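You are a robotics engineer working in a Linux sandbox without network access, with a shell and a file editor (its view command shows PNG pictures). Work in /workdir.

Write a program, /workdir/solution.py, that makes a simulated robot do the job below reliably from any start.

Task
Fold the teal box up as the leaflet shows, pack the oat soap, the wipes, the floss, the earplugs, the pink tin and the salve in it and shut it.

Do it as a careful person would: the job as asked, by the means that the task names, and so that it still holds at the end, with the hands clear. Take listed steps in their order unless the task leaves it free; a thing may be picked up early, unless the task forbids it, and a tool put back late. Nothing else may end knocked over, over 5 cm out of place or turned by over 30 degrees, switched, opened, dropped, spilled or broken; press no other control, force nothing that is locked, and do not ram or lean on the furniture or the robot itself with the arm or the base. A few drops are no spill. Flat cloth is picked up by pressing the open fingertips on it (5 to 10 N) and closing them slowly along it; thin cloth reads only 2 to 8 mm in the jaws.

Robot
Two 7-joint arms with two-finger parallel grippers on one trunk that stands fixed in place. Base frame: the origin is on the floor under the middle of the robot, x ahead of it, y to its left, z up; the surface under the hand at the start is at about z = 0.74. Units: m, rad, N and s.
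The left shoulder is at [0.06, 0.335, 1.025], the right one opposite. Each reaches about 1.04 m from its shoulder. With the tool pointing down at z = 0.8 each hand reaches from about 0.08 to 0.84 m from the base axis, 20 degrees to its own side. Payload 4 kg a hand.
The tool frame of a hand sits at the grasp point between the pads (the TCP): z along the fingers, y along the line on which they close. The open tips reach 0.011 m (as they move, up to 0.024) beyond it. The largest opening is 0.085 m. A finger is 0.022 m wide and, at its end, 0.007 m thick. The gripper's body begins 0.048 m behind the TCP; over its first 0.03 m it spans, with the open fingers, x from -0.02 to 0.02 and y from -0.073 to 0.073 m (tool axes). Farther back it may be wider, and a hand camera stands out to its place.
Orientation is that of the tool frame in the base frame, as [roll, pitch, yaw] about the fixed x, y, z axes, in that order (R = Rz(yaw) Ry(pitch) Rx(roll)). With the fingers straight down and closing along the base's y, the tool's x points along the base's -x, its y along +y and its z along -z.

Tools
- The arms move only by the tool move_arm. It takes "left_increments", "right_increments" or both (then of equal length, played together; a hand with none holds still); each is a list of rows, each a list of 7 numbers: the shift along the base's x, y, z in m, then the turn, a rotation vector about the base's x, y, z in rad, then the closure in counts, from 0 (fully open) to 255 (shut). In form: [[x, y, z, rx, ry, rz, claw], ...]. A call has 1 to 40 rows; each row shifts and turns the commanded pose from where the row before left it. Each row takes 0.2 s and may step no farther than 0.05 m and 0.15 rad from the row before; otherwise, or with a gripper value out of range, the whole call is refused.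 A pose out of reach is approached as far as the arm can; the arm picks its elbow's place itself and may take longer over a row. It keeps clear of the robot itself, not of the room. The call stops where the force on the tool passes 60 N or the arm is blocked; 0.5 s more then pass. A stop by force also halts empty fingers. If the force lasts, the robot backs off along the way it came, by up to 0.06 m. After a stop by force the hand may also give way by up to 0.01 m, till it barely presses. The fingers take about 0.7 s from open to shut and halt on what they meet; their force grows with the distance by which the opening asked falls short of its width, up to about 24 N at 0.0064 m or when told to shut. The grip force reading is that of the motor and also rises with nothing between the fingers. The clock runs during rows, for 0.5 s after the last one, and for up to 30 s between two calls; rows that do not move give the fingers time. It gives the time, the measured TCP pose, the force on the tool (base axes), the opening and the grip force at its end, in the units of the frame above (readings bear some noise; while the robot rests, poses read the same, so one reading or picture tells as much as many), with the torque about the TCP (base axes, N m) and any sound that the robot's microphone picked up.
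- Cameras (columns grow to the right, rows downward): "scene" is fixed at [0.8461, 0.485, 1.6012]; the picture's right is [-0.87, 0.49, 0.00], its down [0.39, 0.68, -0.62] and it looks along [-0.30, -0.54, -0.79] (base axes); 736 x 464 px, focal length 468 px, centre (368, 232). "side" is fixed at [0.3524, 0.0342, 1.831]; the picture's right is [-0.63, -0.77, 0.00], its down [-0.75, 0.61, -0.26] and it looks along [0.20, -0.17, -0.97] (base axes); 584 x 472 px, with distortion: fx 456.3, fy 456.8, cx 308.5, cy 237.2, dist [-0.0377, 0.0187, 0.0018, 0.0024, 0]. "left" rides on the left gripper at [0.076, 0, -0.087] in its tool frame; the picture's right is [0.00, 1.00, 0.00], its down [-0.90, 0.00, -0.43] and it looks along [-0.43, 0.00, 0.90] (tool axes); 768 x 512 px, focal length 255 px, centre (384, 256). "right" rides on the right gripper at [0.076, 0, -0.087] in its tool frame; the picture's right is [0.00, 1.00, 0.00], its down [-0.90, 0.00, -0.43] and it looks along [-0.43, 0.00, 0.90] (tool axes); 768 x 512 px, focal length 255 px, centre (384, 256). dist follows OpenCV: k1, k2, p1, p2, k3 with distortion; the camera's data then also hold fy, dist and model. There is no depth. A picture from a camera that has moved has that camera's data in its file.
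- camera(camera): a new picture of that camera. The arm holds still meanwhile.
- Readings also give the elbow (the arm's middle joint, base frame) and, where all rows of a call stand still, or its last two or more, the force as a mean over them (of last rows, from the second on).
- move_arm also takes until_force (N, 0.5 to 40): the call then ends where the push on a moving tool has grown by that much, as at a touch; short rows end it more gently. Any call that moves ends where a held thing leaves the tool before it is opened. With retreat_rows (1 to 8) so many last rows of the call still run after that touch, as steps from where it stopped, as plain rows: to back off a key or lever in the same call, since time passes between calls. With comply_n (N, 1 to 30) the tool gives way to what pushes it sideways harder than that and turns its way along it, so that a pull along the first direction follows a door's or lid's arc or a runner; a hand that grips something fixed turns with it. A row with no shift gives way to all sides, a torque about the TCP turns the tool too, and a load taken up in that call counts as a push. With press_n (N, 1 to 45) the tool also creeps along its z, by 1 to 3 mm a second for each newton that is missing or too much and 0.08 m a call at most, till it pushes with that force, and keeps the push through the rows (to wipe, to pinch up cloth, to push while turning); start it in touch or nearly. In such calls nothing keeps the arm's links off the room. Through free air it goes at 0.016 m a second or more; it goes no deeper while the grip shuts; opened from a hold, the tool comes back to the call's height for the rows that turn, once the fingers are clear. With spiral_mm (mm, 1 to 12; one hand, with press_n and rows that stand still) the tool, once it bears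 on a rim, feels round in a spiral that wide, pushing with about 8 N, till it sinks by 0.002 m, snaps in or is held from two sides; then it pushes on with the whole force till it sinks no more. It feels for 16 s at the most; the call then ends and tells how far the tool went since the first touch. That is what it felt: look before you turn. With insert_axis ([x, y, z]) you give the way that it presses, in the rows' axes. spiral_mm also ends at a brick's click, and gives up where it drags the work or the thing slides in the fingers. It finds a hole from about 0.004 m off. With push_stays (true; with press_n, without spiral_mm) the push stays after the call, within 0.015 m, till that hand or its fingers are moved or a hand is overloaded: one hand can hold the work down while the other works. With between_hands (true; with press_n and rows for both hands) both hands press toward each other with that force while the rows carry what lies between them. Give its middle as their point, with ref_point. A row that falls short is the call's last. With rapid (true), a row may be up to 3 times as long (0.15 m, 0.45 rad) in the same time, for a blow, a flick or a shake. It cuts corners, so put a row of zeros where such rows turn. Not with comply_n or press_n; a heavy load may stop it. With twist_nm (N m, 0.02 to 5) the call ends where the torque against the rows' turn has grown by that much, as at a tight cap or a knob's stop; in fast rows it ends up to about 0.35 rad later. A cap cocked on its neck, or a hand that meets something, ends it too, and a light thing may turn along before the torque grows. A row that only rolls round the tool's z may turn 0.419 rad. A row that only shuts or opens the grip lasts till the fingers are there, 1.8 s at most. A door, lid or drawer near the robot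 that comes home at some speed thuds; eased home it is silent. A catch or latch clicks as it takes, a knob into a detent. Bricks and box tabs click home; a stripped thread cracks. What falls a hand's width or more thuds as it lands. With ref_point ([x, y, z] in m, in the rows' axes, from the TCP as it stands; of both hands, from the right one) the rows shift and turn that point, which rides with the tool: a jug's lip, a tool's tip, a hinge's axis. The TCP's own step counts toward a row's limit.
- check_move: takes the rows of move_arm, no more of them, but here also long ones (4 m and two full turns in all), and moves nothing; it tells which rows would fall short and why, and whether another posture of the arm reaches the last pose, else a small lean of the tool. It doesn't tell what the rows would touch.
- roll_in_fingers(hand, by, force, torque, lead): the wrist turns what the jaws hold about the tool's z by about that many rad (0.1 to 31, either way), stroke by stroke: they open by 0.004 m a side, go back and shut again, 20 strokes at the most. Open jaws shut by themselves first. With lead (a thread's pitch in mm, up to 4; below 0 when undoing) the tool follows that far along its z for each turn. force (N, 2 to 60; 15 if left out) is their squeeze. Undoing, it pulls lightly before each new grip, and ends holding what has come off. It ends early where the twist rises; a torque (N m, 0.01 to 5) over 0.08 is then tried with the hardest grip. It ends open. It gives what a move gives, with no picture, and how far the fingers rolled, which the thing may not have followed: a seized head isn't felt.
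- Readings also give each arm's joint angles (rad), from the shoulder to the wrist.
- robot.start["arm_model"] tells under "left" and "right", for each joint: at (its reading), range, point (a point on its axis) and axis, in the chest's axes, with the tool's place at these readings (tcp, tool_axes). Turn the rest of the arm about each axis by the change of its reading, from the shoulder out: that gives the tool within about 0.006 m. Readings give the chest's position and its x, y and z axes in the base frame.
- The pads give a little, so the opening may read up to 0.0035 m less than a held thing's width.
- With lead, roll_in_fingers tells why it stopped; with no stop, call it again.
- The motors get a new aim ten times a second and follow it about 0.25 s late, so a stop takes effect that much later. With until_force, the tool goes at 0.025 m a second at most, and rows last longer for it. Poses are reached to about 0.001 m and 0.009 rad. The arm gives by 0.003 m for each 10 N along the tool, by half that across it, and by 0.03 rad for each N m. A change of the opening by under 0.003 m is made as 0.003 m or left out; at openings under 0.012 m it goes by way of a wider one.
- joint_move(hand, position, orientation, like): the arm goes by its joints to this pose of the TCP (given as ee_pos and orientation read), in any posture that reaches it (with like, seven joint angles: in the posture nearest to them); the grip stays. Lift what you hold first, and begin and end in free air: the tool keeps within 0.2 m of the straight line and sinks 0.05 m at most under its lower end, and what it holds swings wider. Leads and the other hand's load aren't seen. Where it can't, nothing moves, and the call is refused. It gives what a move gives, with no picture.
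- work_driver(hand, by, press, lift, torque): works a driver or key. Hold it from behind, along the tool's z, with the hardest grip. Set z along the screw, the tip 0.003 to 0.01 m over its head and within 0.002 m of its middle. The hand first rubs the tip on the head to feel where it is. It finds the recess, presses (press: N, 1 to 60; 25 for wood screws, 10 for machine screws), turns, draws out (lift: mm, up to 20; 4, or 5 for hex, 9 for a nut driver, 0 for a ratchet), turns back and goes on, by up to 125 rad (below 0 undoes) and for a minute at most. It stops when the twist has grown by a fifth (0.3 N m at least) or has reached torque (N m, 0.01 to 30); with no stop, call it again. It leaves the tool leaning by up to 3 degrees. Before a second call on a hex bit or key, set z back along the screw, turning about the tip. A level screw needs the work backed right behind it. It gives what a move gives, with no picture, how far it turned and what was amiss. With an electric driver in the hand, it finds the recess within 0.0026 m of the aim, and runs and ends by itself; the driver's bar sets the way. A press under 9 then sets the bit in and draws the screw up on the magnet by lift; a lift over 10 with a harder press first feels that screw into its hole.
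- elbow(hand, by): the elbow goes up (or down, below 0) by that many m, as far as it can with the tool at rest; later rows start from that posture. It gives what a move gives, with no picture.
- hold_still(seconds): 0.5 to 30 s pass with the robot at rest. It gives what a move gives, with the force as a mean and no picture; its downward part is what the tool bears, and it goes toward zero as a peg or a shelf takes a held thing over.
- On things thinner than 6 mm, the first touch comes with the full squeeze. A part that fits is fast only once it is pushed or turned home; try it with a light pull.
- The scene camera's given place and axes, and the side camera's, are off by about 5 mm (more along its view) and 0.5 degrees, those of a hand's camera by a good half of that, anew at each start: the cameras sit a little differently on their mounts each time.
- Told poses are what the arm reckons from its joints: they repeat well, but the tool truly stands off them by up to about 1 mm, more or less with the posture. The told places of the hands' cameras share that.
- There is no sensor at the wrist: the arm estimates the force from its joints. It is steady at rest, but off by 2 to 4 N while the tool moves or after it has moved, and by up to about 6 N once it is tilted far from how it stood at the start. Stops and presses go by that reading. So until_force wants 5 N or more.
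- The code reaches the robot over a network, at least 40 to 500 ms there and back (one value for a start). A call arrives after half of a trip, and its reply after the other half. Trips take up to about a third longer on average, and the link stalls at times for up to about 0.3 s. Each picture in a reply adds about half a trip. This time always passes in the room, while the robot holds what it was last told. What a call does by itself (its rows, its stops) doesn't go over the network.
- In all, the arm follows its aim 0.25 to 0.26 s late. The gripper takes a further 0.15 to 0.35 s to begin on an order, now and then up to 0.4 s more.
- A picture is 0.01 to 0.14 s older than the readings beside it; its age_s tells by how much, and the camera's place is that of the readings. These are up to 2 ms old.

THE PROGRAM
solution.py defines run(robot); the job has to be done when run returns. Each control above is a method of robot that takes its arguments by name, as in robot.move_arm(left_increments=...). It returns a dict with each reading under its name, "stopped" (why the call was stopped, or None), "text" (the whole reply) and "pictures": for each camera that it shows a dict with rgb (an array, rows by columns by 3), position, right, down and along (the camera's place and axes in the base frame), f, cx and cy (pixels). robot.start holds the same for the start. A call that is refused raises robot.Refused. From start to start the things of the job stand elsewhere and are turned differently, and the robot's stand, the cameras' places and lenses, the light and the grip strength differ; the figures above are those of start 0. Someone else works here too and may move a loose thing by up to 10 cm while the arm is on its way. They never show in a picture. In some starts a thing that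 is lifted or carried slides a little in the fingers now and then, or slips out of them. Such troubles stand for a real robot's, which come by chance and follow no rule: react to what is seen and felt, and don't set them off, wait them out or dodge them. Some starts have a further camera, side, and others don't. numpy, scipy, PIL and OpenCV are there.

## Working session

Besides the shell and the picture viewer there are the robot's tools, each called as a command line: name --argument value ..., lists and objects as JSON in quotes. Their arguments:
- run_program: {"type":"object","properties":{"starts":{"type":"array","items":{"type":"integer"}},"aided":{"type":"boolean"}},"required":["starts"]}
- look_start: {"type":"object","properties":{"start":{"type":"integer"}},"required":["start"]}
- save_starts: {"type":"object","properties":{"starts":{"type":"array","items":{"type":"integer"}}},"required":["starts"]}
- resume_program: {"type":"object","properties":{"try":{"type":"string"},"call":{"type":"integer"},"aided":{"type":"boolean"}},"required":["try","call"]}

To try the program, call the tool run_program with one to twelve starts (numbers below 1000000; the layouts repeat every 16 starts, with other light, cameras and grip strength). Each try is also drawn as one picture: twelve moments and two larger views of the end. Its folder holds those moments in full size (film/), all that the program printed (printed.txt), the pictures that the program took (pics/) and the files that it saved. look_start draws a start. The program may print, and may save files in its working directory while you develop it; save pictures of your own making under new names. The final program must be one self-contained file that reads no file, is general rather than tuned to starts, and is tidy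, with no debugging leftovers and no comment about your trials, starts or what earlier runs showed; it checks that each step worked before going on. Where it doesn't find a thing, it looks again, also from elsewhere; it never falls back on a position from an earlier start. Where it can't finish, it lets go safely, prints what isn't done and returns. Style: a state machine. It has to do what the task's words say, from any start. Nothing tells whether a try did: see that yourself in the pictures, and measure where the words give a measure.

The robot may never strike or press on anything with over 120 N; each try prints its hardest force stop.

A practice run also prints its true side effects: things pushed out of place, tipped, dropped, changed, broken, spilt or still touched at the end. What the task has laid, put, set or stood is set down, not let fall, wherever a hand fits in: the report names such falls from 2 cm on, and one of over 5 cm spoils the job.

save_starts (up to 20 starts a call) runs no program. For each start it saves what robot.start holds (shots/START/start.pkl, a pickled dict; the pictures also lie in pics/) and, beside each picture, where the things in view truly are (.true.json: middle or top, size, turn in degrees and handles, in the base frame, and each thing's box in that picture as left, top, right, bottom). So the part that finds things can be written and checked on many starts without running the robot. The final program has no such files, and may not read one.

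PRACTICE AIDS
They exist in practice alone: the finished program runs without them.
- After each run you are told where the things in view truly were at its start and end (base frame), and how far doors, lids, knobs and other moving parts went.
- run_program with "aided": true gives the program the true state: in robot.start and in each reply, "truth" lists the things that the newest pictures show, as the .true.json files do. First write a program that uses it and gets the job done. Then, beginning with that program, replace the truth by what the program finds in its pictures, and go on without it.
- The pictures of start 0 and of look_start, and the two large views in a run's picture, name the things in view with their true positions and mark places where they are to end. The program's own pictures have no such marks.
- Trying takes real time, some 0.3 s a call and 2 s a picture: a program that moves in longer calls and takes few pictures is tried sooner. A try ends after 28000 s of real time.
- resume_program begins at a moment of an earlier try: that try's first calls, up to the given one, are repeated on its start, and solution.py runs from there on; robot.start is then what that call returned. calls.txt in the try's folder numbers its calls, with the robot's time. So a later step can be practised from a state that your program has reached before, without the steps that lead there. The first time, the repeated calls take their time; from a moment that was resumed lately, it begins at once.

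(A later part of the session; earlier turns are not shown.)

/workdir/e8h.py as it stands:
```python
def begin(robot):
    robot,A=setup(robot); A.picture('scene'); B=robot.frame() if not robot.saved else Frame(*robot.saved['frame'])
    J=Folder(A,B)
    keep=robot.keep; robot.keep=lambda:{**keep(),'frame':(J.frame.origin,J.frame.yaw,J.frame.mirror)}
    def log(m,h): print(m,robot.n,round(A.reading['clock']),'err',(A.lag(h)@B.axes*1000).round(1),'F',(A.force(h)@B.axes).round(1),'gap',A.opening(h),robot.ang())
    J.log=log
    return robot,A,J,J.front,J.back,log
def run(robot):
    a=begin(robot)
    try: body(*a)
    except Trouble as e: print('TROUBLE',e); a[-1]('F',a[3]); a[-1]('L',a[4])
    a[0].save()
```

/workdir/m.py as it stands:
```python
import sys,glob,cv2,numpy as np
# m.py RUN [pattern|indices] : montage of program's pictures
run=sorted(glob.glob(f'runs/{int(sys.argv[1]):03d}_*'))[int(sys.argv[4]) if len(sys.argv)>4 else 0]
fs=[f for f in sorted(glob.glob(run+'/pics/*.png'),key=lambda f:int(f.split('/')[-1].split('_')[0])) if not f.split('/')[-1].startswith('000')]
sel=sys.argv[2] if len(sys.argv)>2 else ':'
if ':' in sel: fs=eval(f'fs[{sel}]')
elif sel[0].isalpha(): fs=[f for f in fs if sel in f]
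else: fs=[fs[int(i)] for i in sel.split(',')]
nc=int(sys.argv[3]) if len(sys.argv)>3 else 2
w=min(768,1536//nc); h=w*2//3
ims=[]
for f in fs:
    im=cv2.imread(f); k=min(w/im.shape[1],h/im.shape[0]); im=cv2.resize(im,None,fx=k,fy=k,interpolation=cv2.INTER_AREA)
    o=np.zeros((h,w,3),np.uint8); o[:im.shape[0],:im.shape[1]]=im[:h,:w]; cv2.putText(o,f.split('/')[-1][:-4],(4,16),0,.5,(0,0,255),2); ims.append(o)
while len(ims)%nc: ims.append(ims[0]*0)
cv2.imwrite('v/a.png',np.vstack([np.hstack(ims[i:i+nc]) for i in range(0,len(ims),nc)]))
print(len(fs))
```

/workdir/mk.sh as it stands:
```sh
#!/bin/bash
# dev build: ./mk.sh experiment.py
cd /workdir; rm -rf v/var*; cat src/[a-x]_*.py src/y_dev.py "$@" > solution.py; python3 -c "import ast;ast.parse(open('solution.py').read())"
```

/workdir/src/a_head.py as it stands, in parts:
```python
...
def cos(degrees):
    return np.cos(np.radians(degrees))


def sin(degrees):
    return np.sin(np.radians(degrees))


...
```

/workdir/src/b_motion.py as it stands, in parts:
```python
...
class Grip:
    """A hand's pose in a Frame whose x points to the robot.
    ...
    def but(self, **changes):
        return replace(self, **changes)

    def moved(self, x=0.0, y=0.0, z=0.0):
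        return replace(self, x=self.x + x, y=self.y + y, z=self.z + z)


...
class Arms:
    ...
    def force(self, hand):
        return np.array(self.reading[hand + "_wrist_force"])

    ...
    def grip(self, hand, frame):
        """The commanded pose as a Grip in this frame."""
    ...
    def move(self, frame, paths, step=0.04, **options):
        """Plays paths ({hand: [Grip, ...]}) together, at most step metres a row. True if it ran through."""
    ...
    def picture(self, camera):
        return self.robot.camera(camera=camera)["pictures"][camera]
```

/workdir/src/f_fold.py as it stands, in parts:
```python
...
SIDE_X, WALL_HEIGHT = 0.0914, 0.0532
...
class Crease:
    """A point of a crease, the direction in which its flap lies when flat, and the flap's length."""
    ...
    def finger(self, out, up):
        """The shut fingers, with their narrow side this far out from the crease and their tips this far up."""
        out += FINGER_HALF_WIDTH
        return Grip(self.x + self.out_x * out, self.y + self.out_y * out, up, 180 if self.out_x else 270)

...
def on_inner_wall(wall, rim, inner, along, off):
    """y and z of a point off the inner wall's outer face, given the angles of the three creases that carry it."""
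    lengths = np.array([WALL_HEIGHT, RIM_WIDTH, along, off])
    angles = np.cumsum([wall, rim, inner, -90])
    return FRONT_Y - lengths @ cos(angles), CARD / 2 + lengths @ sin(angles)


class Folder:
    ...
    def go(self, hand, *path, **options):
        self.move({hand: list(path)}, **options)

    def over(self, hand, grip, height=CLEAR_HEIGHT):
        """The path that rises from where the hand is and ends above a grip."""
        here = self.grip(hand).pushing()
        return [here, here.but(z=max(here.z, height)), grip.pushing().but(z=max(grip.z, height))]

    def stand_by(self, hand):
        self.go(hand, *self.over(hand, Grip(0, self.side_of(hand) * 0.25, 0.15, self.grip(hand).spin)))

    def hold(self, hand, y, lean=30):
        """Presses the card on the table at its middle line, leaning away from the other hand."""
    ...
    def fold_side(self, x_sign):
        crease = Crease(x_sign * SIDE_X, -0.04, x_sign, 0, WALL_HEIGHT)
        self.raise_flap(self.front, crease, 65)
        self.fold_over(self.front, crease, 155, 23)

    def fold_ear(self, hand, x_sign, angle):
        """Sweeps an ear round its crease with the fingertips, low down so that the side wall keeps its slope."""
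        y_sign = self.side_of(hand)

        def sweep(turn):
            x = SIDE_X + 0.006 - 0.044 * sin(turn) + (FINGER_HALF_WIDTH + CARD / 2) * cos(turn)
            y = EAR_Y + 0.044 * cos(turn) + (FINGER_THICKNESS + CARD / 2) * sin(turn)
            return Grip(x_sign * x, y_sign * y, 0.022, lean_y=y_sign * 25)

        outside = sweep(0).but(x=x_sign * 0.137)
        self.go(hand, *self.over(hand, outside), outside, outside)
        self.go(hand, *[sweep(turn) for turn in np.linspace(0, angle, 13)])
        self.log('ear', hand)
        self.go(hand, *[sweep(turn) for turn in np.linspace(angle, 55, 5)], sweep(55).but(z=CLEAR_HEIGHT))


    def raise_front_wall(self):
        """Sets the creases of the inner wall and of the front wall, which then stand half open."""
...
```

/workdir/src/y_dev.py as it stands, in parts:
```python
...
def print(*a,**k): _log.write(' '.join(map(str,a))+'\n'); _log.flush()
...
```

View /workdir/v/a.png

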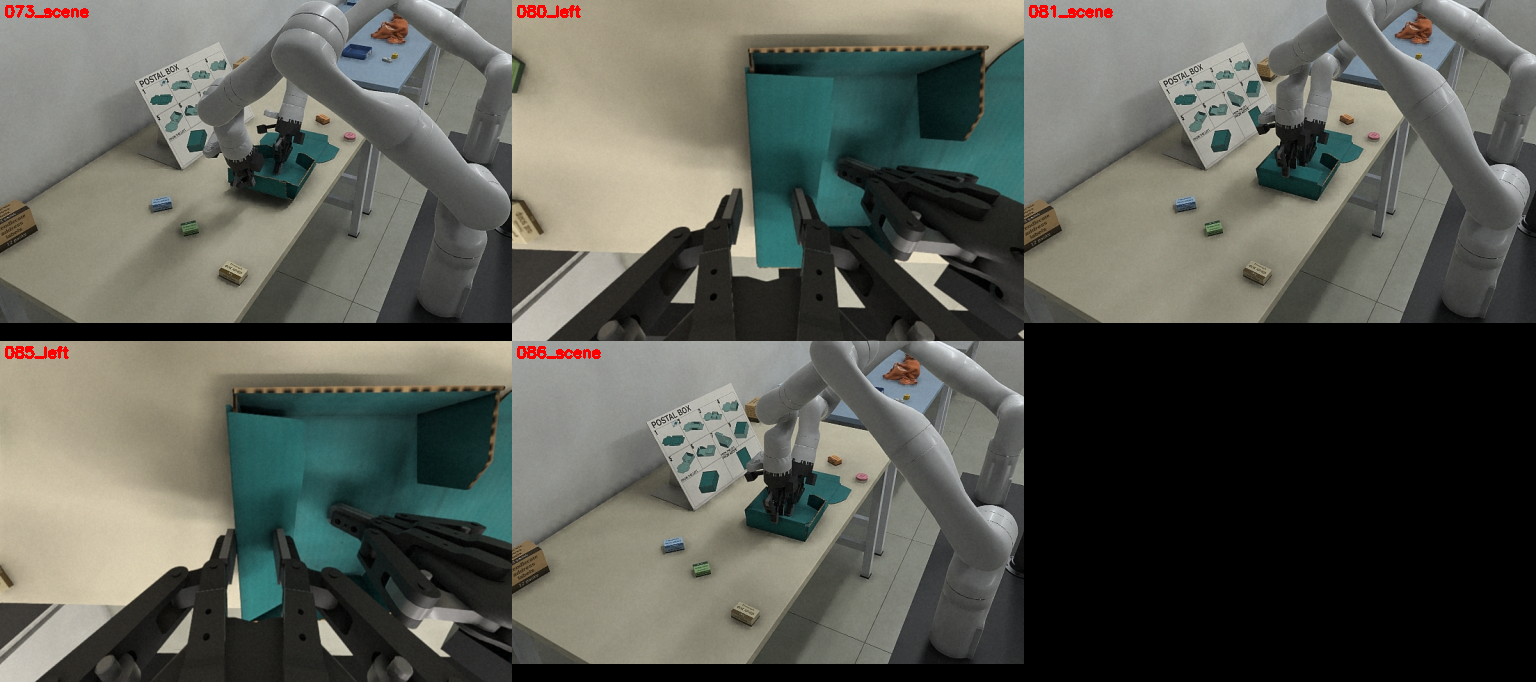

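```bash
cd /workdir
cat > e14.py <<'E'
def roll(robot,A,J,F,L,log):
    def at(th,p1,p2,gap,lean,d=.034):
        p=np.array(on_inner_wall(th,p1,p2,d,.0035))
        m=p-(gap/2+.002)*np.array([cos(lean),sin(lean)])
        return Grip(0,m[0],m[1]-(gap/2+.004)*sin(lean),180,0,-lean,gap)
    g=at(45,3,42,0,25).moved(y=-.025)
    J.go(F,g,g); log('behind',F); A.picture('scene')
    for a in [(45,3,42,0,25),(60,6,50,0,15),(75,9,60,0,5),(85,12,68,.02,0),(88,15,80,.04,0),(88,20,92,.045,0),(88,35,95,.042,0),(90,50,95,.034,0),(90,70,90,.026,0)]:
        J.go(F,at(*a),step=.01); log(str(a),F)
        if a[1] in (15,50): A.picture(F); A.picture('scene')
        if J.force(F)[2]>18: return
    g=Grip(0,-.0733,.02,gap=.014)
    J.go(F,g,g,g,step=.005); log('pinch',F)
    g=g.but(gap=.0)
    J.go(F,g,g,g,step=.005); log('pinch',F)
    J.go(F,g.but(gap=.04)); J.go(F,g.but(gap=.04,z=.1)); log('free',F)
    A.picture(F); A.picture('scene')
def body(robot,A,J,F,L,log):
    if not robot.saved:
        J.move({F:[Grip(0.0,-.2,.2)],L:[Grip(0.0,.25,.2)]})
        J.hold(L,.02)
        for sx in (1,-1): J.fold_side(sx); log('side',F)
        J.move({L:J.over(L,Grip(0,.2,.12)),F:[J.grip(F).but(z=.1)]})
        J.hold(F,-.02); A.picture('scene')
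        for sx in (1,-1): J.fold_ear(L,sx,168); log('eardone',L)
        J.stand_by(F); J.hold(L,.02); A.picture('scene')
        for sx in (1,-1): J.fold_ear(F,sx,140); log('eardone',F)
        J.raise_front_wall(); log('raised',F)
        for sx in (1,-1):
            c=Crease(sx*SIDE_X,-.04,sx,0,WALL_HEIGHT); g=c.finger(.03,.035)
            J.go(F,*J.over(F,g,.11),g,c.finger(0,.035)); log('erect',F); J.go(F,g,step=.005); log('erected',F)
        J.go(F,*J.over(F,Grip(0,-.16,.11),.11))
    g=Grip(0,.078,.062,270,gap=.085)
    J.go(L,*J.over(L,g),g); log('above',L); A.picture(L); A.picture('scene')
    for gap,z,f in ((.085,.055,0),(.078,.050,0),(.070,.0455,0),(.070,.0455,-10)):
        J.go(L,g.but(gap=gap,z=z,push_z=f),step=.003); log(f'ears {gap} {z}',L)
    A.picture(L); A.picture('scene')
    roll(robot,A,J,F,L,log)
E
./mk.sh e8h.py e14.py && python3 mock.py
```

```text
mock ok 13999999999999999 [0.581, 0.1, 0.741] -177 0 
pinch 76 134 err [0. 0. 0.] F [0. 0. 0.] gap 0.0 [0.581, 0.1, 0.741] -177 0 
free 78 135 err [0. 0. 0.] F [0. 0. 0.] gap 0.04 [0.581, 0.1, 0.741] -177 0 
```

run_program --starts '[13]' --aided true

```text
start 13: the program ran to its end; ended at 90 s after 33 calls; force stops 1, the hardest at 60 N; side effects: order box is still touched; picture: runs/026_start13/film.png
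truly, at the start (base frame, m): teal box middle [0.581, 0.1, 0.741], turned -177.0 degrees; oat soap middle [0.484, 0.487, 0.75], turned 178.0 degrees; teal box inside top [0.581, 0.098, 0.743], turned -177.0 degrees; wipes middle [0.79, 0.367, 0.749], turned -132.0 degrees; floss middle [0.663, 0.41, 0.748], turned 49.0 degrees; earplugs middle [0.589, -0.312, 0.75], turned 154.0 degrees; pink tin middle [0.458, -0.235, 0.749], turned -106.0 degrees; salve middle [0.703, -0.246, 0.749], turned -96.0 degrees; teal box right lid wing middle [0.486, -0.111, 0.741], turned to 0.0 degrees (shut 90.0, open 0.0); teal box lid middle [0.593, -0.101, 0.741], turned to 0.0 degrees (shut 90.0, open 0.0); teal box lid flap middle [0.599, -0.195, 0.741], turned to 0.0 degrees (shut 90.0, open 0.0); teal box right back ear middle [0.469, -0.01, 0.741], turned to 0.0 degrees (shut 90.0, open 0.0); teal box back wall middle [0.587, -0.003, 0.741], turned to -0.0 degrees (shut 90.0, open 0.0); teal box left lid wing middle [0.7, -0.098, 0.741], turned to 0.0 degrees (shut 90.0, open 0.0); teal box inner wall middle [0.571, 0.262, 0.741], turned to -0.0 degrees (shut 90.0, open 0.0); teal box wall top middle [0.573, 0.233, 0.741], turned to -0.0 degrees (shut 90.0, open 0.0)
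truly, at the end (base frame, m): teal box middle [0.579, 0.1, 0.741], turned -176.0 degrees; oat soap middle [0.484, 0.487, 0.75], turned 178.0 degrees; teal box inside top [0.579, 0.098, 0.743], turned -176.0 degrees; wipes middle [0.79, 0.367, 0.749], turned -132.0 degrees; floss middle [0.663, 0.41, 0.748], turned 49.0 degrees; earplugs middle [0.589, -0.312, 0.75], turned 154.0 degrees; pink tin middle [0.458, -0.235, 0.749], turned -106.0 degrees; salve middle [0.703, -0.246, 0.749], turned -96.0 degrees; teal box right front ear middle [0.464, 0.192, 0.765], turned to -25.9 degrees (shut 90.0, open 0.0); teal box back wall middle [0.586, -0.003, 0.742], turned to 0.1 degrees (shut 90.0, open 0.0); teal box left back ear middle [0.651, 0.033, 0.773], turned to 92.4 degrees (shut 90.0, open 0.0); teal box right back ear middle [0.517, 0.023, 0.773], turned to 91.9 degrees (shut 90.0, open 0.0); teal box left side middle [0.675, 0.106, 0.768], turned to 80.0 degrees (shut 90.0, open 0.0); teal box right side middle [0.483, 0.093, 0.768], turned to 79.6 degrees (shut 90.0, open 0.0); teal box front wall middle [0.572, 0.203, 0.742], turned to 0.0 degrees (shut 90.0, open 0.0); teal box wall top middle [0.57, 0.233, 0.742], turned to -0.0 degrees (shut 90.0, open 0.0)
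truly, parts that move: teal box right lid wing turns from 90 (shut) to 0 (open) degrees: 0 at the start, 0 to 0 on the way, 0 at the end; teal box lid turns from 90 (shut) to 0 (open) degrees: 0 at the start, -0.1 to 0 on the way, -0 at the end; teal box lid flap turns from 90 (shut) to 0 (open) degrees: 0 at the start, 0 to 0 on the way, 0 at the end; teal box right back ear turns from 90 (shut) to 0 (open) degrees: 0 at the start, -31.7 to 170.5 on the way, 91.9 at the end; teal box back wall turns from 90 (shut) to 0 (open) degrees: -0 at the start, -0 to 0.2 on the way, 0.1 at the end; teal box left lid wing turns from 90 (shut) to 0 (open) degrees: 0 at the start, 0 to 0 on the way, -0 at the end; teal box inner wall turns from 90 (shut) to 0 (open) degrees: -0 at the start, -0 to -0 on the way, -0 at the end; teal box wall top turns from 90 (shut) to 0 (open) degrees: -0 at the start, -0 to -0 on the way, -0 at the end
```

```bash
cd /workdir && ./ll | cut -c1-170 | tail -42; python3 m.py 26 3: 3
```

```text
== runs/026_start13
hold 4 12 err [ 0.4 0.5 -1.6] F [ 0.7 1.3 34.2] gap 0.0 [0.581, 0.1, 0.741] -177.0 0 
arc40 6 18 err [ 1.2 -0.5 -1.7] F [17.2 -1.5 4.1] gap 0.0 [0.581, 0.1, 0.741] -177.0 0 rs=38
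arc 7 20 err [ 2.2 -0.5 -0.6] F [12.6 -0.6 9.4] gap 0.0 [0.581, 0.1, 0.741] -177.0 0 rs=63
over 10 28 err [ 1.7 -0.2 3.1] F [14. -0.7 26.3] gap 0.0 [0.581, 0.1, 0.741] -177.0 0 rbe=-32 rfe=-32 rs=149
side 11 30 err [ 0.5 0.5 -0.1] F [ 0.2 -0.4 -1. ] gap 0.0 [0.581, 0.1, 0.741] -177.0 0 rbe=-28 rfe=-28 rs=80
arc40 13 36 err [ 0.7 -1.2 -1. ] F [-15.6 -0.5 4.7] gap 0.0 [0.58, 0.1, 0.741] -176.0 0 ls=38 rbe=-28 rs=80
arc 14 38 err [ 0.9 -0.8 0.4] F [-7.9 -0.2 10.2] gap 0.0 [0.58, 0.1, 0.741] -176.0 0 ls=65 rbe=-28 rs=80
over 17 46 err [0.3 0.2 3.8] F [-10.1 0.3 25.4] gap 0.0 [0.58, 0.1, 0.741] -176.0 0 lbe=-29 lfe=-29 ls=148 rbe=-28 rs=80
side 18 48 err [ 1.2 -0.1 0.6] F [ 2.3 -0.1 -0.1] gap 0.0 [0.58, 0.1, 0.741] -176.0 0 lbe=-27 lfe=-27 ls=80 rbe=-28 rs=80
hold 21 57 err [ 1.1 -0.4 -1.9] F [-0.3 1.8 31.8] gap 0.0 [0.58, 0.099, 0.741] -176.0 0 lfe=-27 ls=80 rfe=-27 rs=80
ear 24 65 err [-0.6 -0.1 -0.2] F [-0.1 0.3 1.1] gap 0.0 [0.58, 0.099, 0.741] -176.0 0 lfe=-27 ls=80 rbe=170 rfe=-27 rs=80
eardone 25 68 err [-0.2 0.6 -0.7] F [ 0.8 1.4 -0.5] gap 0.0 [0.58, 0.099, 0.741] -176.0 0 lfe=-27 ls=80 rbe=92 rfe=-27 rs=80
ear 27 75 err [-0.9 0.2 1.1] F [ 2.4 1.9 -0.4] gap 0.0 [0.58, 0.1, 0.741] -176.0 0 lbe=172 lfe=-27 ls=80 rbe=92 rs=80
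eardone 28 77 err [-0.4 0.1 0.5] F [-0.5 0.9 -0.3] gap 0.0 [0.58, 0.1, 0.741] -176.0 0 lbe=92 lfe=-27 ls=80 rbe=92 rfe=-27 rs=80
hold 31 86 err [ 0.3 -0.1 -1.6] F [ 0.8 0.2 34.5] gap 0.0 [0.579, 0.1, 0.741] -176.0 0 lbe=92 lfe=-28 ls=80 rbe=92 rs=80
 >> 33 move_arm stops so far: 1, the hardest at 60 N
 >> 33 move_arm stopped in row 10 (left hand): the force on the tool passed its limit at 60 N (the readings are from after the stop); the commanded pose is now the measur
 STOP stopped in row 10 (left hand): the force on the tool passed its limit at 60 N (the readings are from after the stop); the commanded pose is now the measured one
TROUBLE a hand was stopped on its way
F 33 90 err [0. 0. 0.] F [3. 0.2 0.5] gap 0.0 [0.579, 0.1, 0.741] -176.0 0 lbe=92 ls=80 rbe=92 rfe=-27 rs=80
L 33 90 err [0. 0. 0.] F [1.2 2.1 3.5] gap 0.0 [0.579, 0.1, 0.741] -176.0 0 lbe=92 ls=80 rbe=92 rfe=-27 rs=80Traceback (most recent call last):
  File "/workdir/m.py", line 16, in <module>
    cv2.imwrite('v/a.png',np.vstack([np.hstack(ims[i:i+nc]) for i in range(0,len(ims),nc)]))
                          ~~~~~~~~~^^^^^^^^^^^^^^^^^^^^^^^^^^^^^^^^^^^^^^^^^^^^^^^^^^^^^^^^
    return _nx.concatenate(arrs, 0, dtype=dtype, casting=casting)
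           ~~~~~~~~~~~~~~~^^^^^^^^^^^^^^^^^^^^^^^^^^^^^^^^^^^^^^^
ValueError: need at least one array to concatenate
```

View /workdir/runs/026_start13/film.png

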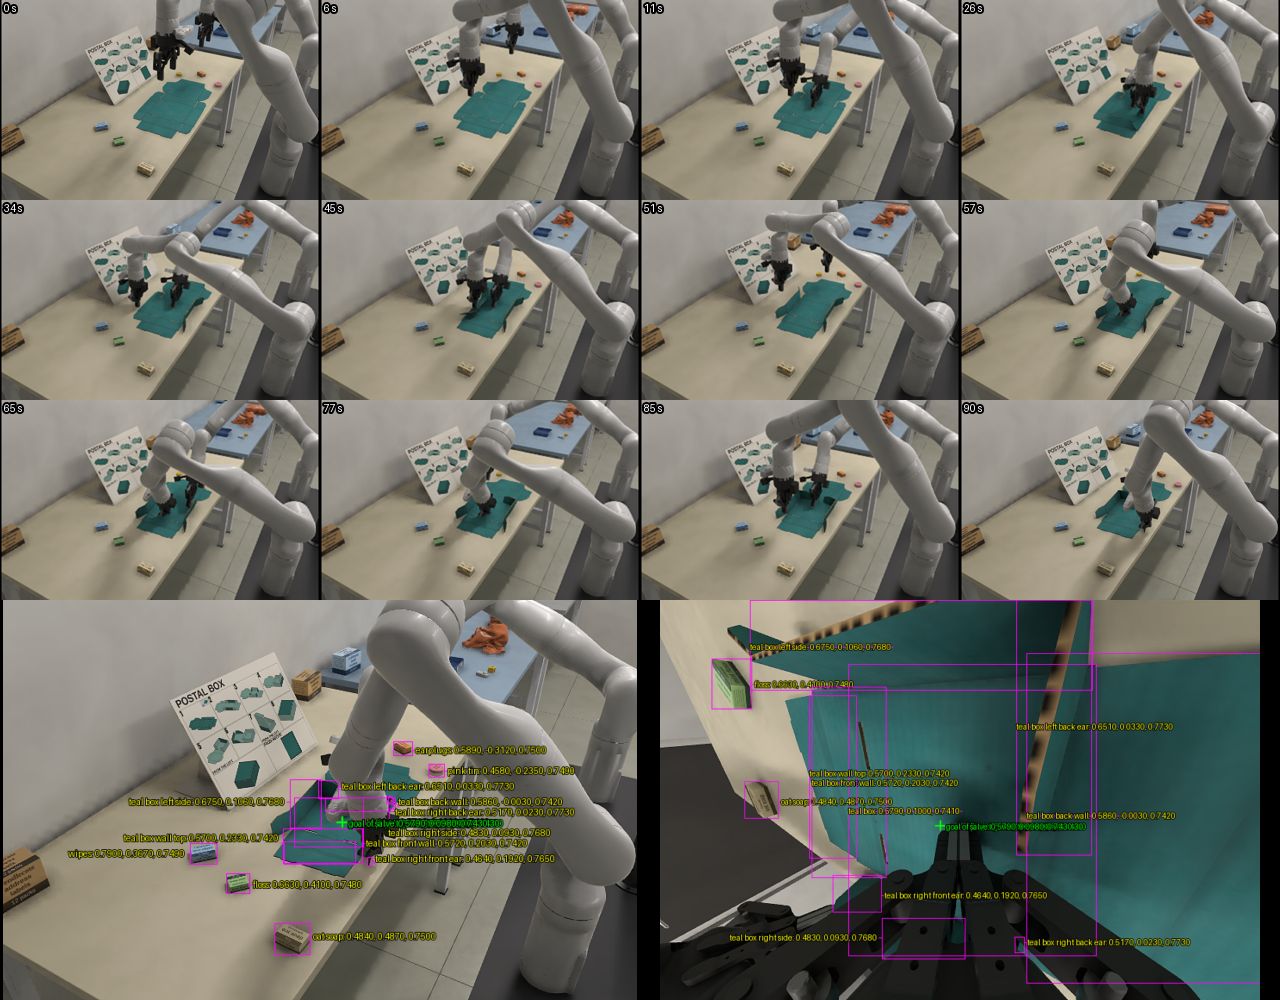

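```bash
cd /workdir && tail -8 runs/026_start13/calls.txt | cut -c1-600; grep -n "33 move_arm" runs/026_start13/log.txt; ls runs/026_start13/film
```

```text
26 70.7 s move_arm
27 75.0 s move_arm
28 77.2 s move_arm
29 81.3 s move_arm
30 84.5 s move_arm
31 86.2 s move_arm
32 86.6 s camera
33 89.7 s move_arm
16:  >> 33 move_arm stops so far: 1, the hardest at 60 N
17:  >> 33 move_arm stopped in row 10 (left hand): the force on the tool passed its limit at 60 N (the readings are from after the stop); the commanded pose is now the measured one
00_0s.png
01_6s.png
02_11s.png
03_26s.png
04_34s.png
05_45s.png
06_51s.png
07_57s.png
08_65s.png
09_77s.png
10_85s.png
11_90s.png
```

```bash
cd /workdir && python3 - <<'E'
import re
s=open('src/f_fold.py').read()
s=s.replace("outside = sweep(0).but(x=x_sign * 0.137)","outside = sweep(0).but(x=x_sign * 0.155, y=y_sign * 0.11)")
open('src/f_fold.py','w').write(s)
s=open('e14.py').read()
s=s.replace("""        for sx in (1,-1): J.fold_ear(F,sx,140); log('eardone',F)
        J.raise_front_wall(); log('raised',F)
        for sx in (1,-1):
            c=""","""    if robot.n<35:
        for sx in (1,-1): J.fold_ear(F,sx,140); log('eardone',F)
        J.raise_front_wall(); log('raised',F)
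        for sx in (1,-1):
            c=""")
open('e14.py','w').write(s)
E
./mk.sh e8h.py e14.py && python3 mock.py
```

```text
mock ok 13999999999999999 [0.581, 0.1, 0.741] -177 0 
pinch 76 135 err [0. 0. 0.] F [0. 0. 0.] gap 0.0 [0.581, 0.1, 0.741] -177 0 
free 78 136 err [0. 0. 0.] F [0. 0. 0.] gap 0.04 [0.581, 0.1, 0.741] -177 0 
```

resume_program --try "runs/026_start13" --call 32 --aided true

```text
start 13: the program ran to its end; ended at 186 s after 49 calls; force stops 0; side effects: order box right back ear is still touched; order box left back ear is still touched; picture: runs/027_start13/film.png
truly, at the start (base frame, m): teal box middle [0.581, 0.1, 0.741], turned -177.0 degrees; oat soap middle [0.484, 0.487, 0.75], turned 178.0 degrees; teal box inside top [0.581, 0.098, 0.743], turned -177.0 degrees; wipes middle [0.79, 0.367, 0.749], turned -132.0 degrees; floss middle [0.663, 0.41, 0.748], turned 49.0 degrees; earplugs middle [0.589, -0.312, 0.75], turned 154.0 degrees; pink tin middle [0.458, -0.235, 0.749], turned -106.0 degrees; salve middle [0.703, -0.246, 0.749], turned -96.0 degrees; teal box right lid wing middle [0.486, -0.111, 0.741], turned to 0.0 degrees (shut 90.0, open 0.0); teal box lid middle [0.593, -0.101, 0.741], turned to 0.0 degrees (shut 90.0, open 0.0); teal box lid flap middle [0.599, -0.195, 0.741], turned to 0.0 degrees (shut 90.0, open 0.0); teal box right back ear middle [0.469, -0.01, 0.741], turned to 0.0 degrees (shut 90.0, open 0.0); teal box back wall middle [0.587, -0.003, 0.741], turned to -0.0 degrees (shut 90.0, open 0.0); teal box left lid wing middle [0.7, -0.098, 0.741], turned to 0.0 degrees (shut 90.0, open 0.0); teal box inner wall middle [0.571, 0.262, 0.741], turned to -0.0 degrees (shut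 90.0, open 0.0); teal box wall top middle [0.573, 0.233, 0.741], turned to -0.0 degrees (shut 90.0, open 0.0)
truly, at the end (base frame, m): teal box middle [0.579, 0.1, 0.741], turned -176.0 degrees; oat soap middle [0.484, 0.487, 0.75], turned 178.0 degrees; teal box inside top [0.579, 0.098, 0.743], turned -176.0 degrees; wipes middle [0.79, 0.367, 0.749], turned -132.0 degrees; floss middle [0.663, 0.41, 0.748], turned 49.0 degrees; earplugs middle [0.589, -0.312, 0.75], turned 154.0 degrees; pink tin middle [0.458, -0.235, 0.749], turned -106.0 degrees; salve middle [0.703, -0.246, 0.749], turned -96.0 degrees; teal box back wall middle [0.586, -0.004, 0.741], turned to 0.1 degrees (shut 90.0, open 0.0); teal box left back ear middle [0.645, 0.032, 0.767], turned to 91.9 degrees (shut 90.0, open 0.0); teal box right back ear middle [0.522, 0.023, 0.768], turned to 91.0 degrees (shut 90.0, open 0.0); teal box inner wall middle [0.569, 0.241, 0.789], turned to 40.1 degrees (shut 90.0, open 0.0); teal box wall top middle [0.57, 0.228, 0.764], turned to 3.4 degrees (shut 90.0, open 0.0); teal box left front ear middle [0.635, 0.178, 0.767], turned to 87.9 degrees (shut 90.0, open 0.0); teal box right front ear middle [0.511, 0.172, 0.768], turned to 82.1 degrees (shut 90.0, open 0.0); teal box front wall middle [0.572, 0.2, 0.752], turned to 23.0 degrees (shut 90.0, open 0.0)
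truly, parts that move: teal box right lid wing turns from 90 (shut) to 0 (open) degrees: 0 at the start, 0 to 0 on the way, 0 at the end; teal box lid turns from 90 (shut) to 0 (open) degrees: 0 at the start, -0.1 to 0 on the way, -0 at the end; teal box lid flap turns from 90 (shut) to 0 (open) degrees: 0 at the start, 0 to 0 on the way, 0 at the end; teal box right back ear turns from 90 (shut) to 0 (open) degrees: 0 at the start, -31.7 to 170.5 on the way, 91 at the end; teal box back wall turns from 90 (shut) to 0 (open) degrees: -0 at the start, -0 to 0.2 on the way, 0.1 at the end; teal box left lid wing turns from 90 (shut) to 0 (open) degrees: 0 at the start, 0 to 0 on the way, -0 at the end; teal box inner wall turns from 90 (shut) to 0 (open) degrees: -0 at the start, -0 to 81.8 on the way, 40.1 at the end; teal box wall top turns from 90 (shut) to 0 (open) degrees: -0 at the start, -0 to 15.8 on the way, 3.4 at the end
```

```bash
cd /workdir && ./ll | cut -c1-170 | tail -42; python3 m.py 27 : 3
```

```text
== runs/027_start13
resumed /workdir/runs/026_start13/states.pkl 31 0.004999999999999847
ear 34 95 err [ 1.1 -0.7 1.2] F [ 2.6 0.5 -1.9] gap 0.0 [0.579, 0.1, 0.741] -176.0 0 lbe=92 ls=80 rbe=92 rfe=141 rs=76
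eardone 35 97 err [ 0.8 -0.8 1.2] F [ 3.8 0.1 -2. ] gap 0.0 [0.579, 0.1, 0.741] -176.0 0 lbe=92 ls=80 rbe=92 rfe=73 rs=75
ear 37 104 err [ 1.3 -0.4 0.9] F [ 3. -1.9 -0.3] gap 0.0 [0.579, 0.1, 0.741] -176.0 0 lbe=92 lfe=146 ls=76 rbe=92 rs=75
eardone 38 106 err [1.6 0.1 1.5] F [ 0.8 0.3 -1.3] gap 0.0 [0.579, 0.1, 0.741] -176.0 0 lbe=92 lfe=76 ls=75 rbe=92 rfe=73 rs=75
arc40 40 114 err [ 1.8 -0.4 -1.5] F [ 1.5 -14.6 5.8] gap 0.0 [0.579, 0.1, 0.741] -176.0 0 iw=20 lbe=92 ls=75 rbe=92 rs=75 wt=16
arc 41 117 err [ 5.2 -2.2 -7.2] F [ 1.3 -3.6 2.4] gap 0.0 [0.579, 0.1, 0.741] -176.0 0 fw=5 iw=82 lbe=92 lfe=76 rbe=92 rfe=73 wt=14
wall 44 126 err [ 2.3 -0.4 2.6] F [ 3.5 -2.1 2.8] gap 0.0 [0.579, 0.1, 0.741] -176.0 0 fw=87 iw=56 lbe=92 lfe=91 rbe=92 rfe=92 wt=8
raised 45 128 err [ 2.2 -0.4 0.7] F [ 2.9 1.3 -0.4] gap 0.0 [0.579, 0.1, 0.741] -176.0 0 fw=42 iw=40 lbe=92 ls=72 rbe=92 rs=71 wt=4
erect 46 133 err [ 3.7 -0.3 -0.1] F [4.6 0.2 1.1] gap 0.0 [0.579, 0.1, 0.741] -176.0 0 fw=37 lbe=92 ls=72 rbe=92 rfe=87 rs=91 wt=4
erected 47 135 err [2.7 0.1 0.4] F [ 1. 0.3 -0.9] gap 0.0 [0.579, 0.1, 0.741] -176.0 0 fw=37 lbe=92 lfe=76 ls=72 rbe=92 rfe=73 rs=78
erect 48 139 err [ 1.5 -0.4 0.4] F [-2.3 0.8 -1.8] gap 0.0 [0.579, 0.1, 0.741] -176.0 0 fw=33 lbe=92 lfe=87 ls=91 rbe=92 rfe=73 rs=78
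erected 49 141 err [2.5 0.2 0. ] F [ 1.5 -0.2 -0.9] gap 0.0 [0.579, 0.1, 0.741] -176.0 0 fw=33 lbe=92 lfe=76 ls=79 rbe=92 rfe=73 rs=78
above 51 149 err [-0.3 0.2 -0.3] F [ 0.2 0.4 -1.2] gap 0.0852 [0.579, 0.099, 0.741] -176.0 0 fw=33 iw=40 lbe=92 ls=79 rbe=92 rs=78 wt=3
ears 0.085 0.055 54 152 err [-0.4 -0.2 0.3] F [ 0.2 -0.5 1.1] gap 0.0852 [0.579, 0.099, 0.741] -176.0 0 fw=33 iw=40 lbe=92 ls=79 rbe=92 rs=78 wt=3
ears 0.078 0.05 55 153 err [-0.8 -0.2 2.2] F [ 0.3 -0.6 2.4] gap 0.0748 [0.579, 0.1, 0.741] -176.0 0 fw=32 iw=40 lbe=92 ls=84 rbe=92 rs=83 wt=3
ears 0.07 0.0455 56 155 err [-0.8 0.4 2.4] F [ 0.1 -0.2 3.2] gap 0.0689 [0.579, 0.1, 0.741] -176.0 0 fw=30 iw=40 lbe=92 ls=89 rbe=91 rs=86 wt=3
ears 0.07 0.0455 57 156 err [-0.8 0.1 0.2] F [-0.6 -0.4 9.4] gap 0.0704 [0.579, 0.1, 0.741] -176.0 0 fw=20 iw=40 lbe=92 ls=90 rbe=91 rs=88 wt=3
behind 60 159 err [ 2.6 -0.1 0.2] F [ 1.7 0.7 -0.7] gap 0.0 [0.579, 0.099, 0.741] -176.0 0 fw=20 iw=40 lbe=92 lfe=83 ls=90 rbe=91 wt=3
(45, 3, 42, 0, 25) 62 161 err [ 2.5 0.2 -0.4] F [ 2.4 0.3 -0.7] gap 0.0 [0.579, 0.099, 0.741] -176.0 0 fw=20 iw=40 lbe=92 lfe=84 rbe=91 rfe=79 wt=3
(60, 6, 50, 0, 15) 63 163 err [ 2.2 -0.5 0.5] F [ 3. -0.5 -1.5] gap 0.0 [0.579, 0.099, 0.741] -176.0 0 fw=20 iw=40 lbe=92 lfe=84 rbe=91 rfe=79 wt=3
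(75, 9, 60, 0, 5) 64 164 err [ 2. 0. -0.6] F [ 0.6 -0.2 1.1] gap 0.0 [0.579, 0.099, 0.741] -176.0 0 fw=20 iw=40 lbe=92 lfe=84 rbe=91 rfe=79 wt=3
(85, 12, 68, 0.02, 0) 65 166 err [ 2.6 -0.8 0.1] F [ 0.1 -0.3 -1.4] gap 0.0201 [0.579, 0.099, 0.741] -176.0 0 fw=20 iw=40 lbe=92 lfe=85 rbe=91 rfe=79 wt=3
(88, 15, 80, 0.04, 0) 66 168 err [ 2.2 -0.6 -0.6] F [ 0.2 -0.5 0.3] gap 0.0399 [0.579, 0.099, 0.741] -176.0 0 fw=20 iw=40 lbe=92 lfe=85 rbe=91 rfe=79 wt=3
(88, 20, 92, 0.045, 0) 69 171 err [ 2.5 -0.4 -0.2] F [-0.1 0. 0.5] gap 0.0449 [0.579, 0.099, 0.741] -176.0 0 fw=20 iw=40 lbe=92 lfe=86 rbe=91 rfe=80 wt=3
(88, 35, 95, 0.042, 0) 70 173 err [ 2.1 -0.3 -0.3] F [ 1.5 -0.2 0.7] gap 0.042 [0.579, 0.099, 0.741] -176.0 0 fw=20 iw=40 lbe=92 lfe=86 rbe=91 rfe=80 wt=3
(90, 50, 95, 0.034, 0) 71 174 err [ 2.5 -0.9 -0.1] F [0.9 0.6 0.4] gap 0.034 [0.579, 0.099, 0.741] -176.0 0 fw=20 iw=40 lbe=92 lfe=86 rbe=91 rfe=80 wt=3
(90, 70, 90, 0.026, 0) 74 177 err [ 2.1 -0.4 0.3] F [0.8 1.4 0.6] gap 0.026 [0.579, 0.099, 0.741] -176.0 0 fw=21 iw=40 lbe=92 lfe=87 rbe=91 rfe=80 wt=3
pinch 75 179 err [ 2.5 -0. -0.1] F [1.6 1.3 0.2] gap 0.0139 [0.579, 0.099, 0.741] -176.0 0 fw=21 iw=40 lbe=92 lfe=87 rbe=91 rfe=81 wt=3
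pinch 76 181 err [ 2.5 -0. 0.4] F [1.5 1.4 0.1] gap 0.0 [0.579, 0.1, 0.741] -176.0 0 fw=21 iw=40 lbe=92 lfe=88 rbe=91 rfe=81 wt=3
free 78 184 err [ 2.3 -0.3 -0. ] F [1.7 0.4 0.8] gap 0.0399 [0.579, 0.1, 0.741] -176.0 0 fw=22 iw=40 lbe=92 lfe=88 rbe=91 rfe=82 wt=3
13
```

```bash
cd /workdir && sed -i 's/J.fold_ear(F,sx,140)/J.fold_ear(F,sx,165)/' e14.py && ./mk.sh e8h.py e14.py
```

```text
(no output)
```

resume_program --try "runs/026_start13" --call 32 --aided true

```text
start 13: the program ran to its end; ended at 186 s after 49 calls; force stops 0; side effects: order box right back ear is still touched; order box left back ear is still touched; picture: runs/028_start13/film.png
truly, at the start (base frame, m): teal box middle [0.581, 0.1, 0.741], turned -177.0 degrees; oat soap middle [0.484, 0.487, 0.75], turned 178.0 degrees; teal box inside top [0.581, 0.098, 0.743], turned -177.0 degrees; wipes middle [0.79, 0.367, 0.749], turned -132.0 degrees; floss middle [0.663, 0.41, 0.748], turned 49.0 degrees; earplugs middle [0.589, -0.312, 0.75], turned 154.0 degrees; pink tin middle [0.458, -0.235, 0.749], turned -106.0 degrees; salve middle [0.703, -0.246, 0.749], turned -96.0 degrees; teal box right lid wing middle [0.486, -0.111, 0.741], turned to 0.0 degrees (shut 90.0, open 0.0); teal box lid middle [0.593, -0.101, 0.741], turned to 0.0 degrees (shut 90.0, open 0.0); teal box lid flap middle [0.599, -0.195, 0.741], turned to 0.0 degrees (shut 90.0, open 0.0); teal box right back ear middle [0.469, -0.01, 0.741], turned to 0.0 degrees (shut 90.0, open 0.0); teal box back wall middle [0.587, -0.003, 0.741], turned to -0.0 degrees (shut 90.0, open 0.0); teal box left lid wing middle [0.7, -0.098, 0.741], turned to 0.0 degrees (shut 90.0, open 0.0); teal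 box inner wall middle [0.571, 0.262, 0.741], turned to -0.0 degrees (shut 90.0, open 0.0); teal box wall top middle [0.573, 0.233, 0.741], turned to -0.0 degrees (shut 90.0, open 0.0)
truly, at the end (base frame, m): teal box middle [0.578, 0.103, 0.742], turned -177.0 degrees; oat soap middle [0.484, 0.487, 0.75], turned 178.0 degrees; teal box inside top [0.578, 0.101, 0.743], turned -177.0 degrees; wipes middle [0.79, 0.367, 0.749], turned -132.0 degrees; floss middle [0.663, 0.41, 0.748], turned 49.0 degrees; earplugs middle [0.589, -0.312, 0.75], turned 154.0 degrees; pink tin middle [0.458, -0.235, 0.749], turned -106.0 degrees; salve middle [0.703, -0.246, 0.749], turned -96.0 degrees; teal box inner wall middle [0.573, 0.192, 0.804], turned to 78.3 degrees (shut 90.0, open 0.0); teal box back wall middle [0.584, 0.0, 0.741], turned to 0.3 degrees (shut 90.0, open 0.0); teal box left back ear middle [0.643, 0.033, 0.767], turned to 89.5 degrees (shut 90.0, open 0.0); teal box right back ear middle [0.521, 0.026, 0.767], turned to 89.2 degrees (shut 90.0, open 0.0); teal box wall top middle [0.572, 0.213, 0.788], turned to 18.3 degrees (shut 90.0, open 0.0); teal box front wall middle [0.573, 0.196, 0.763], turned to 52.0 degrees (shut 90.0, open 0.0); teal box left front ear middle [0.635, 0.18, 0.768], turned to 89.4 degrees (shut 90.0, open 0.0); teal box right front ear middle [0.513, 0.173, 0.768], turned to 89.4 degrees (shut 90.0, open 0.0)
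truly, parts that move: teal box right lid wing turns from 90 (shut) to 0 (open) degrees: 0 at the start, 0 to 0 on the way, 0 at the end; teal box lid turns from 90 (shut) to 0 (open) degrees: 0 at the start, 0 to 0 on the way, 0 at the end; teal box lid flap turns from 90 (shut) to 0 (open) degrees: 0 at the start, 0 to 0 on the way, 0 at the end; teal box right back ear turns from 90 (shut) to 0 (open) degrees: 0 at the start, 0 to 92 on the way, 89.2 at the end; teal box back wall turns from 90 (shut) to 0 (open) degrees: -0 at the start, -0 to 0.4 on the way, 0.3 at the end; teal box left lid wing turns from 90 (shut) to 0 (open) degrees: 0 at the start, 0 to 0 on the way, 0 at the end; teal box inner wall turns from 90 (shut) to 0 (open) degrees: -0 at the start, -0 to 136.2 on the way, 78.3 at the end; teal box wall top turns from 90 (shut) to 0 (open) degrees: -0 at the start, -0 to 37.2 on the way, 18.3 at the end
```

```bash
cd /workdir && ./ll | sed 's/\[0.5[0-9]*, 0.[0-9]*, 0.741\]//' | cut -c1-150 | tail -42; python3 m.py 28 : 3
```

```text
== runs/028_start13
resumed /workdir/runs/026_start13/states.pkl 31 0.004999999999999847
ear 34 95 err [ 0.9 -0.3 1.3] F [ 2.3 0.9 -1.7] gap 0.0  -176.0 0 lbe=92 ls=80 rbe=92 rfe=161 rs=68
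eardone 35 97 err [ 1.8 -0.6 1. ] F [ 3.7 0.5 -2. ] gap 0.0  -176.0 0 lbe=92 ls=80 rbe=92 rfe=84 rs=68
ear 37 104 err [1.8 0.1 1.5] F [ 3.3 0.5 -0.3] gap 0.0  -176.0 0 lbe=92 lfe=163 ls=68 rbe=92 rs=68
eardone 38 107 err [ 2.4 0.5 -0.3] F [ 1.8 0.9 -1.7] gap 0.0  -176.0 0 lbe=92 lfe=85 ls=68 rbe=92 rfe=84 rs=68
arc40 40 115 err [ 3.2 -0.9 -2.7] F [ -0. -15.6 6.4] gap 0.0  -176.0 0 iw=19 lbe=92 ls=68 rbe=92 rs=68 wt=15
arc 41 118 err [ 6.1 -1.3 -8.6] F [ 2.4 -4.6 3. ] gap 0.0  -176.0 0 fw=6 iw=83 lbe=92 lfe=85 rbe=92 rfe=84 wt=13
wall 44 125 err [2.6 0.4 1.9] F [ 1.5 -2.7 2.7] gap 0.0  -176.0 0 fw=89 iw=54 lbe=92 lfe=98 rbe=92 rfe=98 wt=7
raised 45 128 err [ 1.9 0.4 -0.1] F [4.1 2.6 0.2] gap 0.0  -176.0 0 fw=43 iw=41 lbe=92 ls=68 rbe=92 rs=68 wt=3
erect 46 133 err [3.4 0.5 0. ] F [4.4 0.1 1.3] gap 0.0  -176.0 0 fw=42 lbe=92 ls=68 rbe=92 rfe=88 rs=91 wt=3
erected 47 135 err [2.9 0.8 0.6] F [ 0.7 0.5 -0.9] gap 0.0  -176.0 0 fw=42 lbe=92 lfe=85 ls=68 rbe=92 rfe=84 rs=78
erect 48 138 err [2.1 0.7 0.5] F [-1.4 1.5 -1.2] gap 0.0  -176.0 0 fw=42 lbe=92 lfe=88 ls=92 rbe=92 rfe=84 rs=78
erected 49 141 err [2.4 1.5 0. ] F [ 2.5 0.7 -0.3] gap 0.0  -176.0 0 fw=42 lbe=92 lfe=85 ls=79 rbe=92 rfe=84 rs=78
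above 51 149 err [-0.2 0.4 -0.2] F [-0.7 0.5 -0.8] gap 0.0852  -176.0 0 fw=42 iw=41 lbe=92 ls=79 rbe=92 rs=78 wt=3
ears 0.085 0.055 54 152 err [-0.4 0.1 0.1] F [ 0.4 -0. 0.8] gap 0.0852  -176.0 0 fw=42 iw=41 lbe=92 ls=79 rbe=92 rs=78 wt=3
ears 0.078 0.05 55 153 err [-0.7 0.3 2. ] F [ 0.1 -0. 2.7] gap 0.0748  -176.0 0 fw=42 iw=41 lbe=93 ls=85 rbe=92 rs=83 wt=3
ears 0.07 0.0455 56 155 err [-0.7 0.1 1.9] F [ 0.2 -0. 2.3] gap 0.0677  -176.0 0 fw=41 iw=41 lbe=93 ls=89 rbe=92 rs=88 wt=3
ears 0.07 0.0455 57 156 err [-0.8 0. -1.7] F [-0.9 0. 7.6] gap 0.0692  -176.0 0 fw=41 iw=41 lbe=93 ls=92 rbe=92 rs=91 wt=3
behind 60 160 err [2.7 0.2 0.9] F [ 1.8 0.7 -0.5] gap 0.0  -176.0 0 fw=41 iw=41 lbe=93 ls=92 rbe=92 rs=91 wt=3
(45, 3, 42, 0, 25) 62 162 err [2.8 0.3 0.2] F [ 3.2 -0.5 -0.6] gap 0.0  -176.0 0 fw=47 iw=42 lbe=93 lfe=88 rbe=92 rfe=88 wt=3
(60, 6, 50, 0, 15) 63 163 err [ 3.1 -0.4 0.2] F [ 2.9 -1.7 -0.1] gap 0.0  -176.0 0 fw=63 iw=46 lbe=93 lfe=89 rbe=92 rfe=89 wt=4
(75, 9, 60, 0, 5) 64 164 err [ 2.8 -0.2 0.8] F [ 1.1 -1.7 1.8] gap 0.0  -176.0 0 fw=78 iw=55 lbe=93 lfe=89 rbe=92 rfe=89 wt=6
(85, 12, 68, 0.02, 0) 65 166 err [3. 0.4 1. ] F [-0.3 -2.2 0.6] gap 0.0201  -176.0 0 fw=88 iw=64 lbe=93 lfe=90 rbe=92 rfe=90 wt=8
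(88, 15, 80, 0.04, 0) 66 168 err [2.8 0.5 1.3] F [ 1. -1. 3.5] gap 0.0399  -176.0 0 fw=90 iw=76 lbe=93 lfe=90 rbe=92 rfe=90 wt=11
(88, 20, 92, 0.045, 0) 69 171 err [2.9 0.8 2.4] F [0.2 1. 4.4] gap 0.0452  -176.0 0 fw=90 iw=90 lbe=93 lfe=90 rbe=92 rfe=90 wt=13
(88, 35, 95, 0.042, 0) 70 173 err [2.7 0.5 2. ] F [ 2.2 -0.8 4.6] gap 0.0423  -176.0 0 fw=90 iw=109 lbe=93 lfe=90 rbe=92 rfe=90 wt=13
(90, 50, 95, 0.034, 0) 71 174 err [2.2 0.8 2.1] F [1.3 0.8 3.8] gap 0.0343  -176.0 0 fw=86 iw=125 lbe=93 lfe=90 rbe=92 rfe=90 wt=11
(90, 70, 90, 0.026, 0) 74 177 err [2.5 2.6 2.3] F [0.6 3.5 4.6] gap 0.0269  -176.0 0 fw=90 iw=136 lbe=92 lfe=90 rbe=90 rfe=90 wt=11
pinch 75 179 err [2.3 2.8 5.1] F [2.9 3.5 9.7] gap 0.0184  -177.0 0 fw=91 iw=136 lbe=90 lfe=90 rbe=90 rfe=90 wt=23
pinch 76 181 err [2.4 0.8 4.4] F [3.1 1. 9.8] gap 0.0139  -177.0 0 fw=91 iw=131 lbe=90 lfe=90 rbe=90 rfe=90 wt=37
free 78 185 err [ 2.7 0.3 -0.3] F [ 0.4 0.1 -1.8] gap 0.0399 [0.578, 0.103, 0.742] -177.0 0 fw=52 iw=78 lbe=90 lfe=89 rbe=89 rfe=89 wt=18
13
```

```bash
cd /workdir
cat > e15.py <<'E'
def body(robot,A,J,F,L,log):
    log('start',F); print(J.grip(F))
    g=Grip(0,-.0690,.014,gap=.022)
    for k in range(3):
        J.go(F,g,g,step=.005); log('open',F)
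        h=g.but(gap=0,y=-.0733)
        J.go(F,h,h,h,step=.005); log('pinch',F); print(A.reading[F+'_gripper_force'])
        if k==0: A.picture(F)
        J.go(F,h.but(z=.008,push_z=-15),step=.002); log('down',F)
        J.go(F,h.but(z=.005,push_z=-30),step=.002); log('down',F)
        J.go(F,h.but(z=.006),step=.002); log('unload',F)
        J.go(F,g.but(z=.006,gap=.018)); log('opened',F)
    J.go(F,g.but(gap=.04)); J.go(F,g.but(gap=.04,z=.1)); log('free',F)
    A.picture(F); A.picture('scene')
E
./mk.sh e8h.py e15.py; grep -n "" runs/028_start13/calls.txt | sed -n 70,80p
cat > ll <<'E'
#!/bin/bash
cd /workdir; n=${1:-$(ls runs|tail -1|cut -c1-3)}; for d in runs/${n}_*; do echo == $d; sed "s/  */ /g; s/\[ /[/g" $d/log.txt | cut -c1-200; done
E
```

```text
70:70 171.1 s move_arm
71:71 172.8 s move_arm
72:72 174.4 s move_arm
73:73 174.8 s camera
74:74 175.4 s camera
75:75 177.2 s move_arm
76:76 179.3 s move_arm
77:77 181.2 s move_arm
78:78 182.8 s move_arm
79:79 184.9 s move_arm
80:80 185.2 s camera
```

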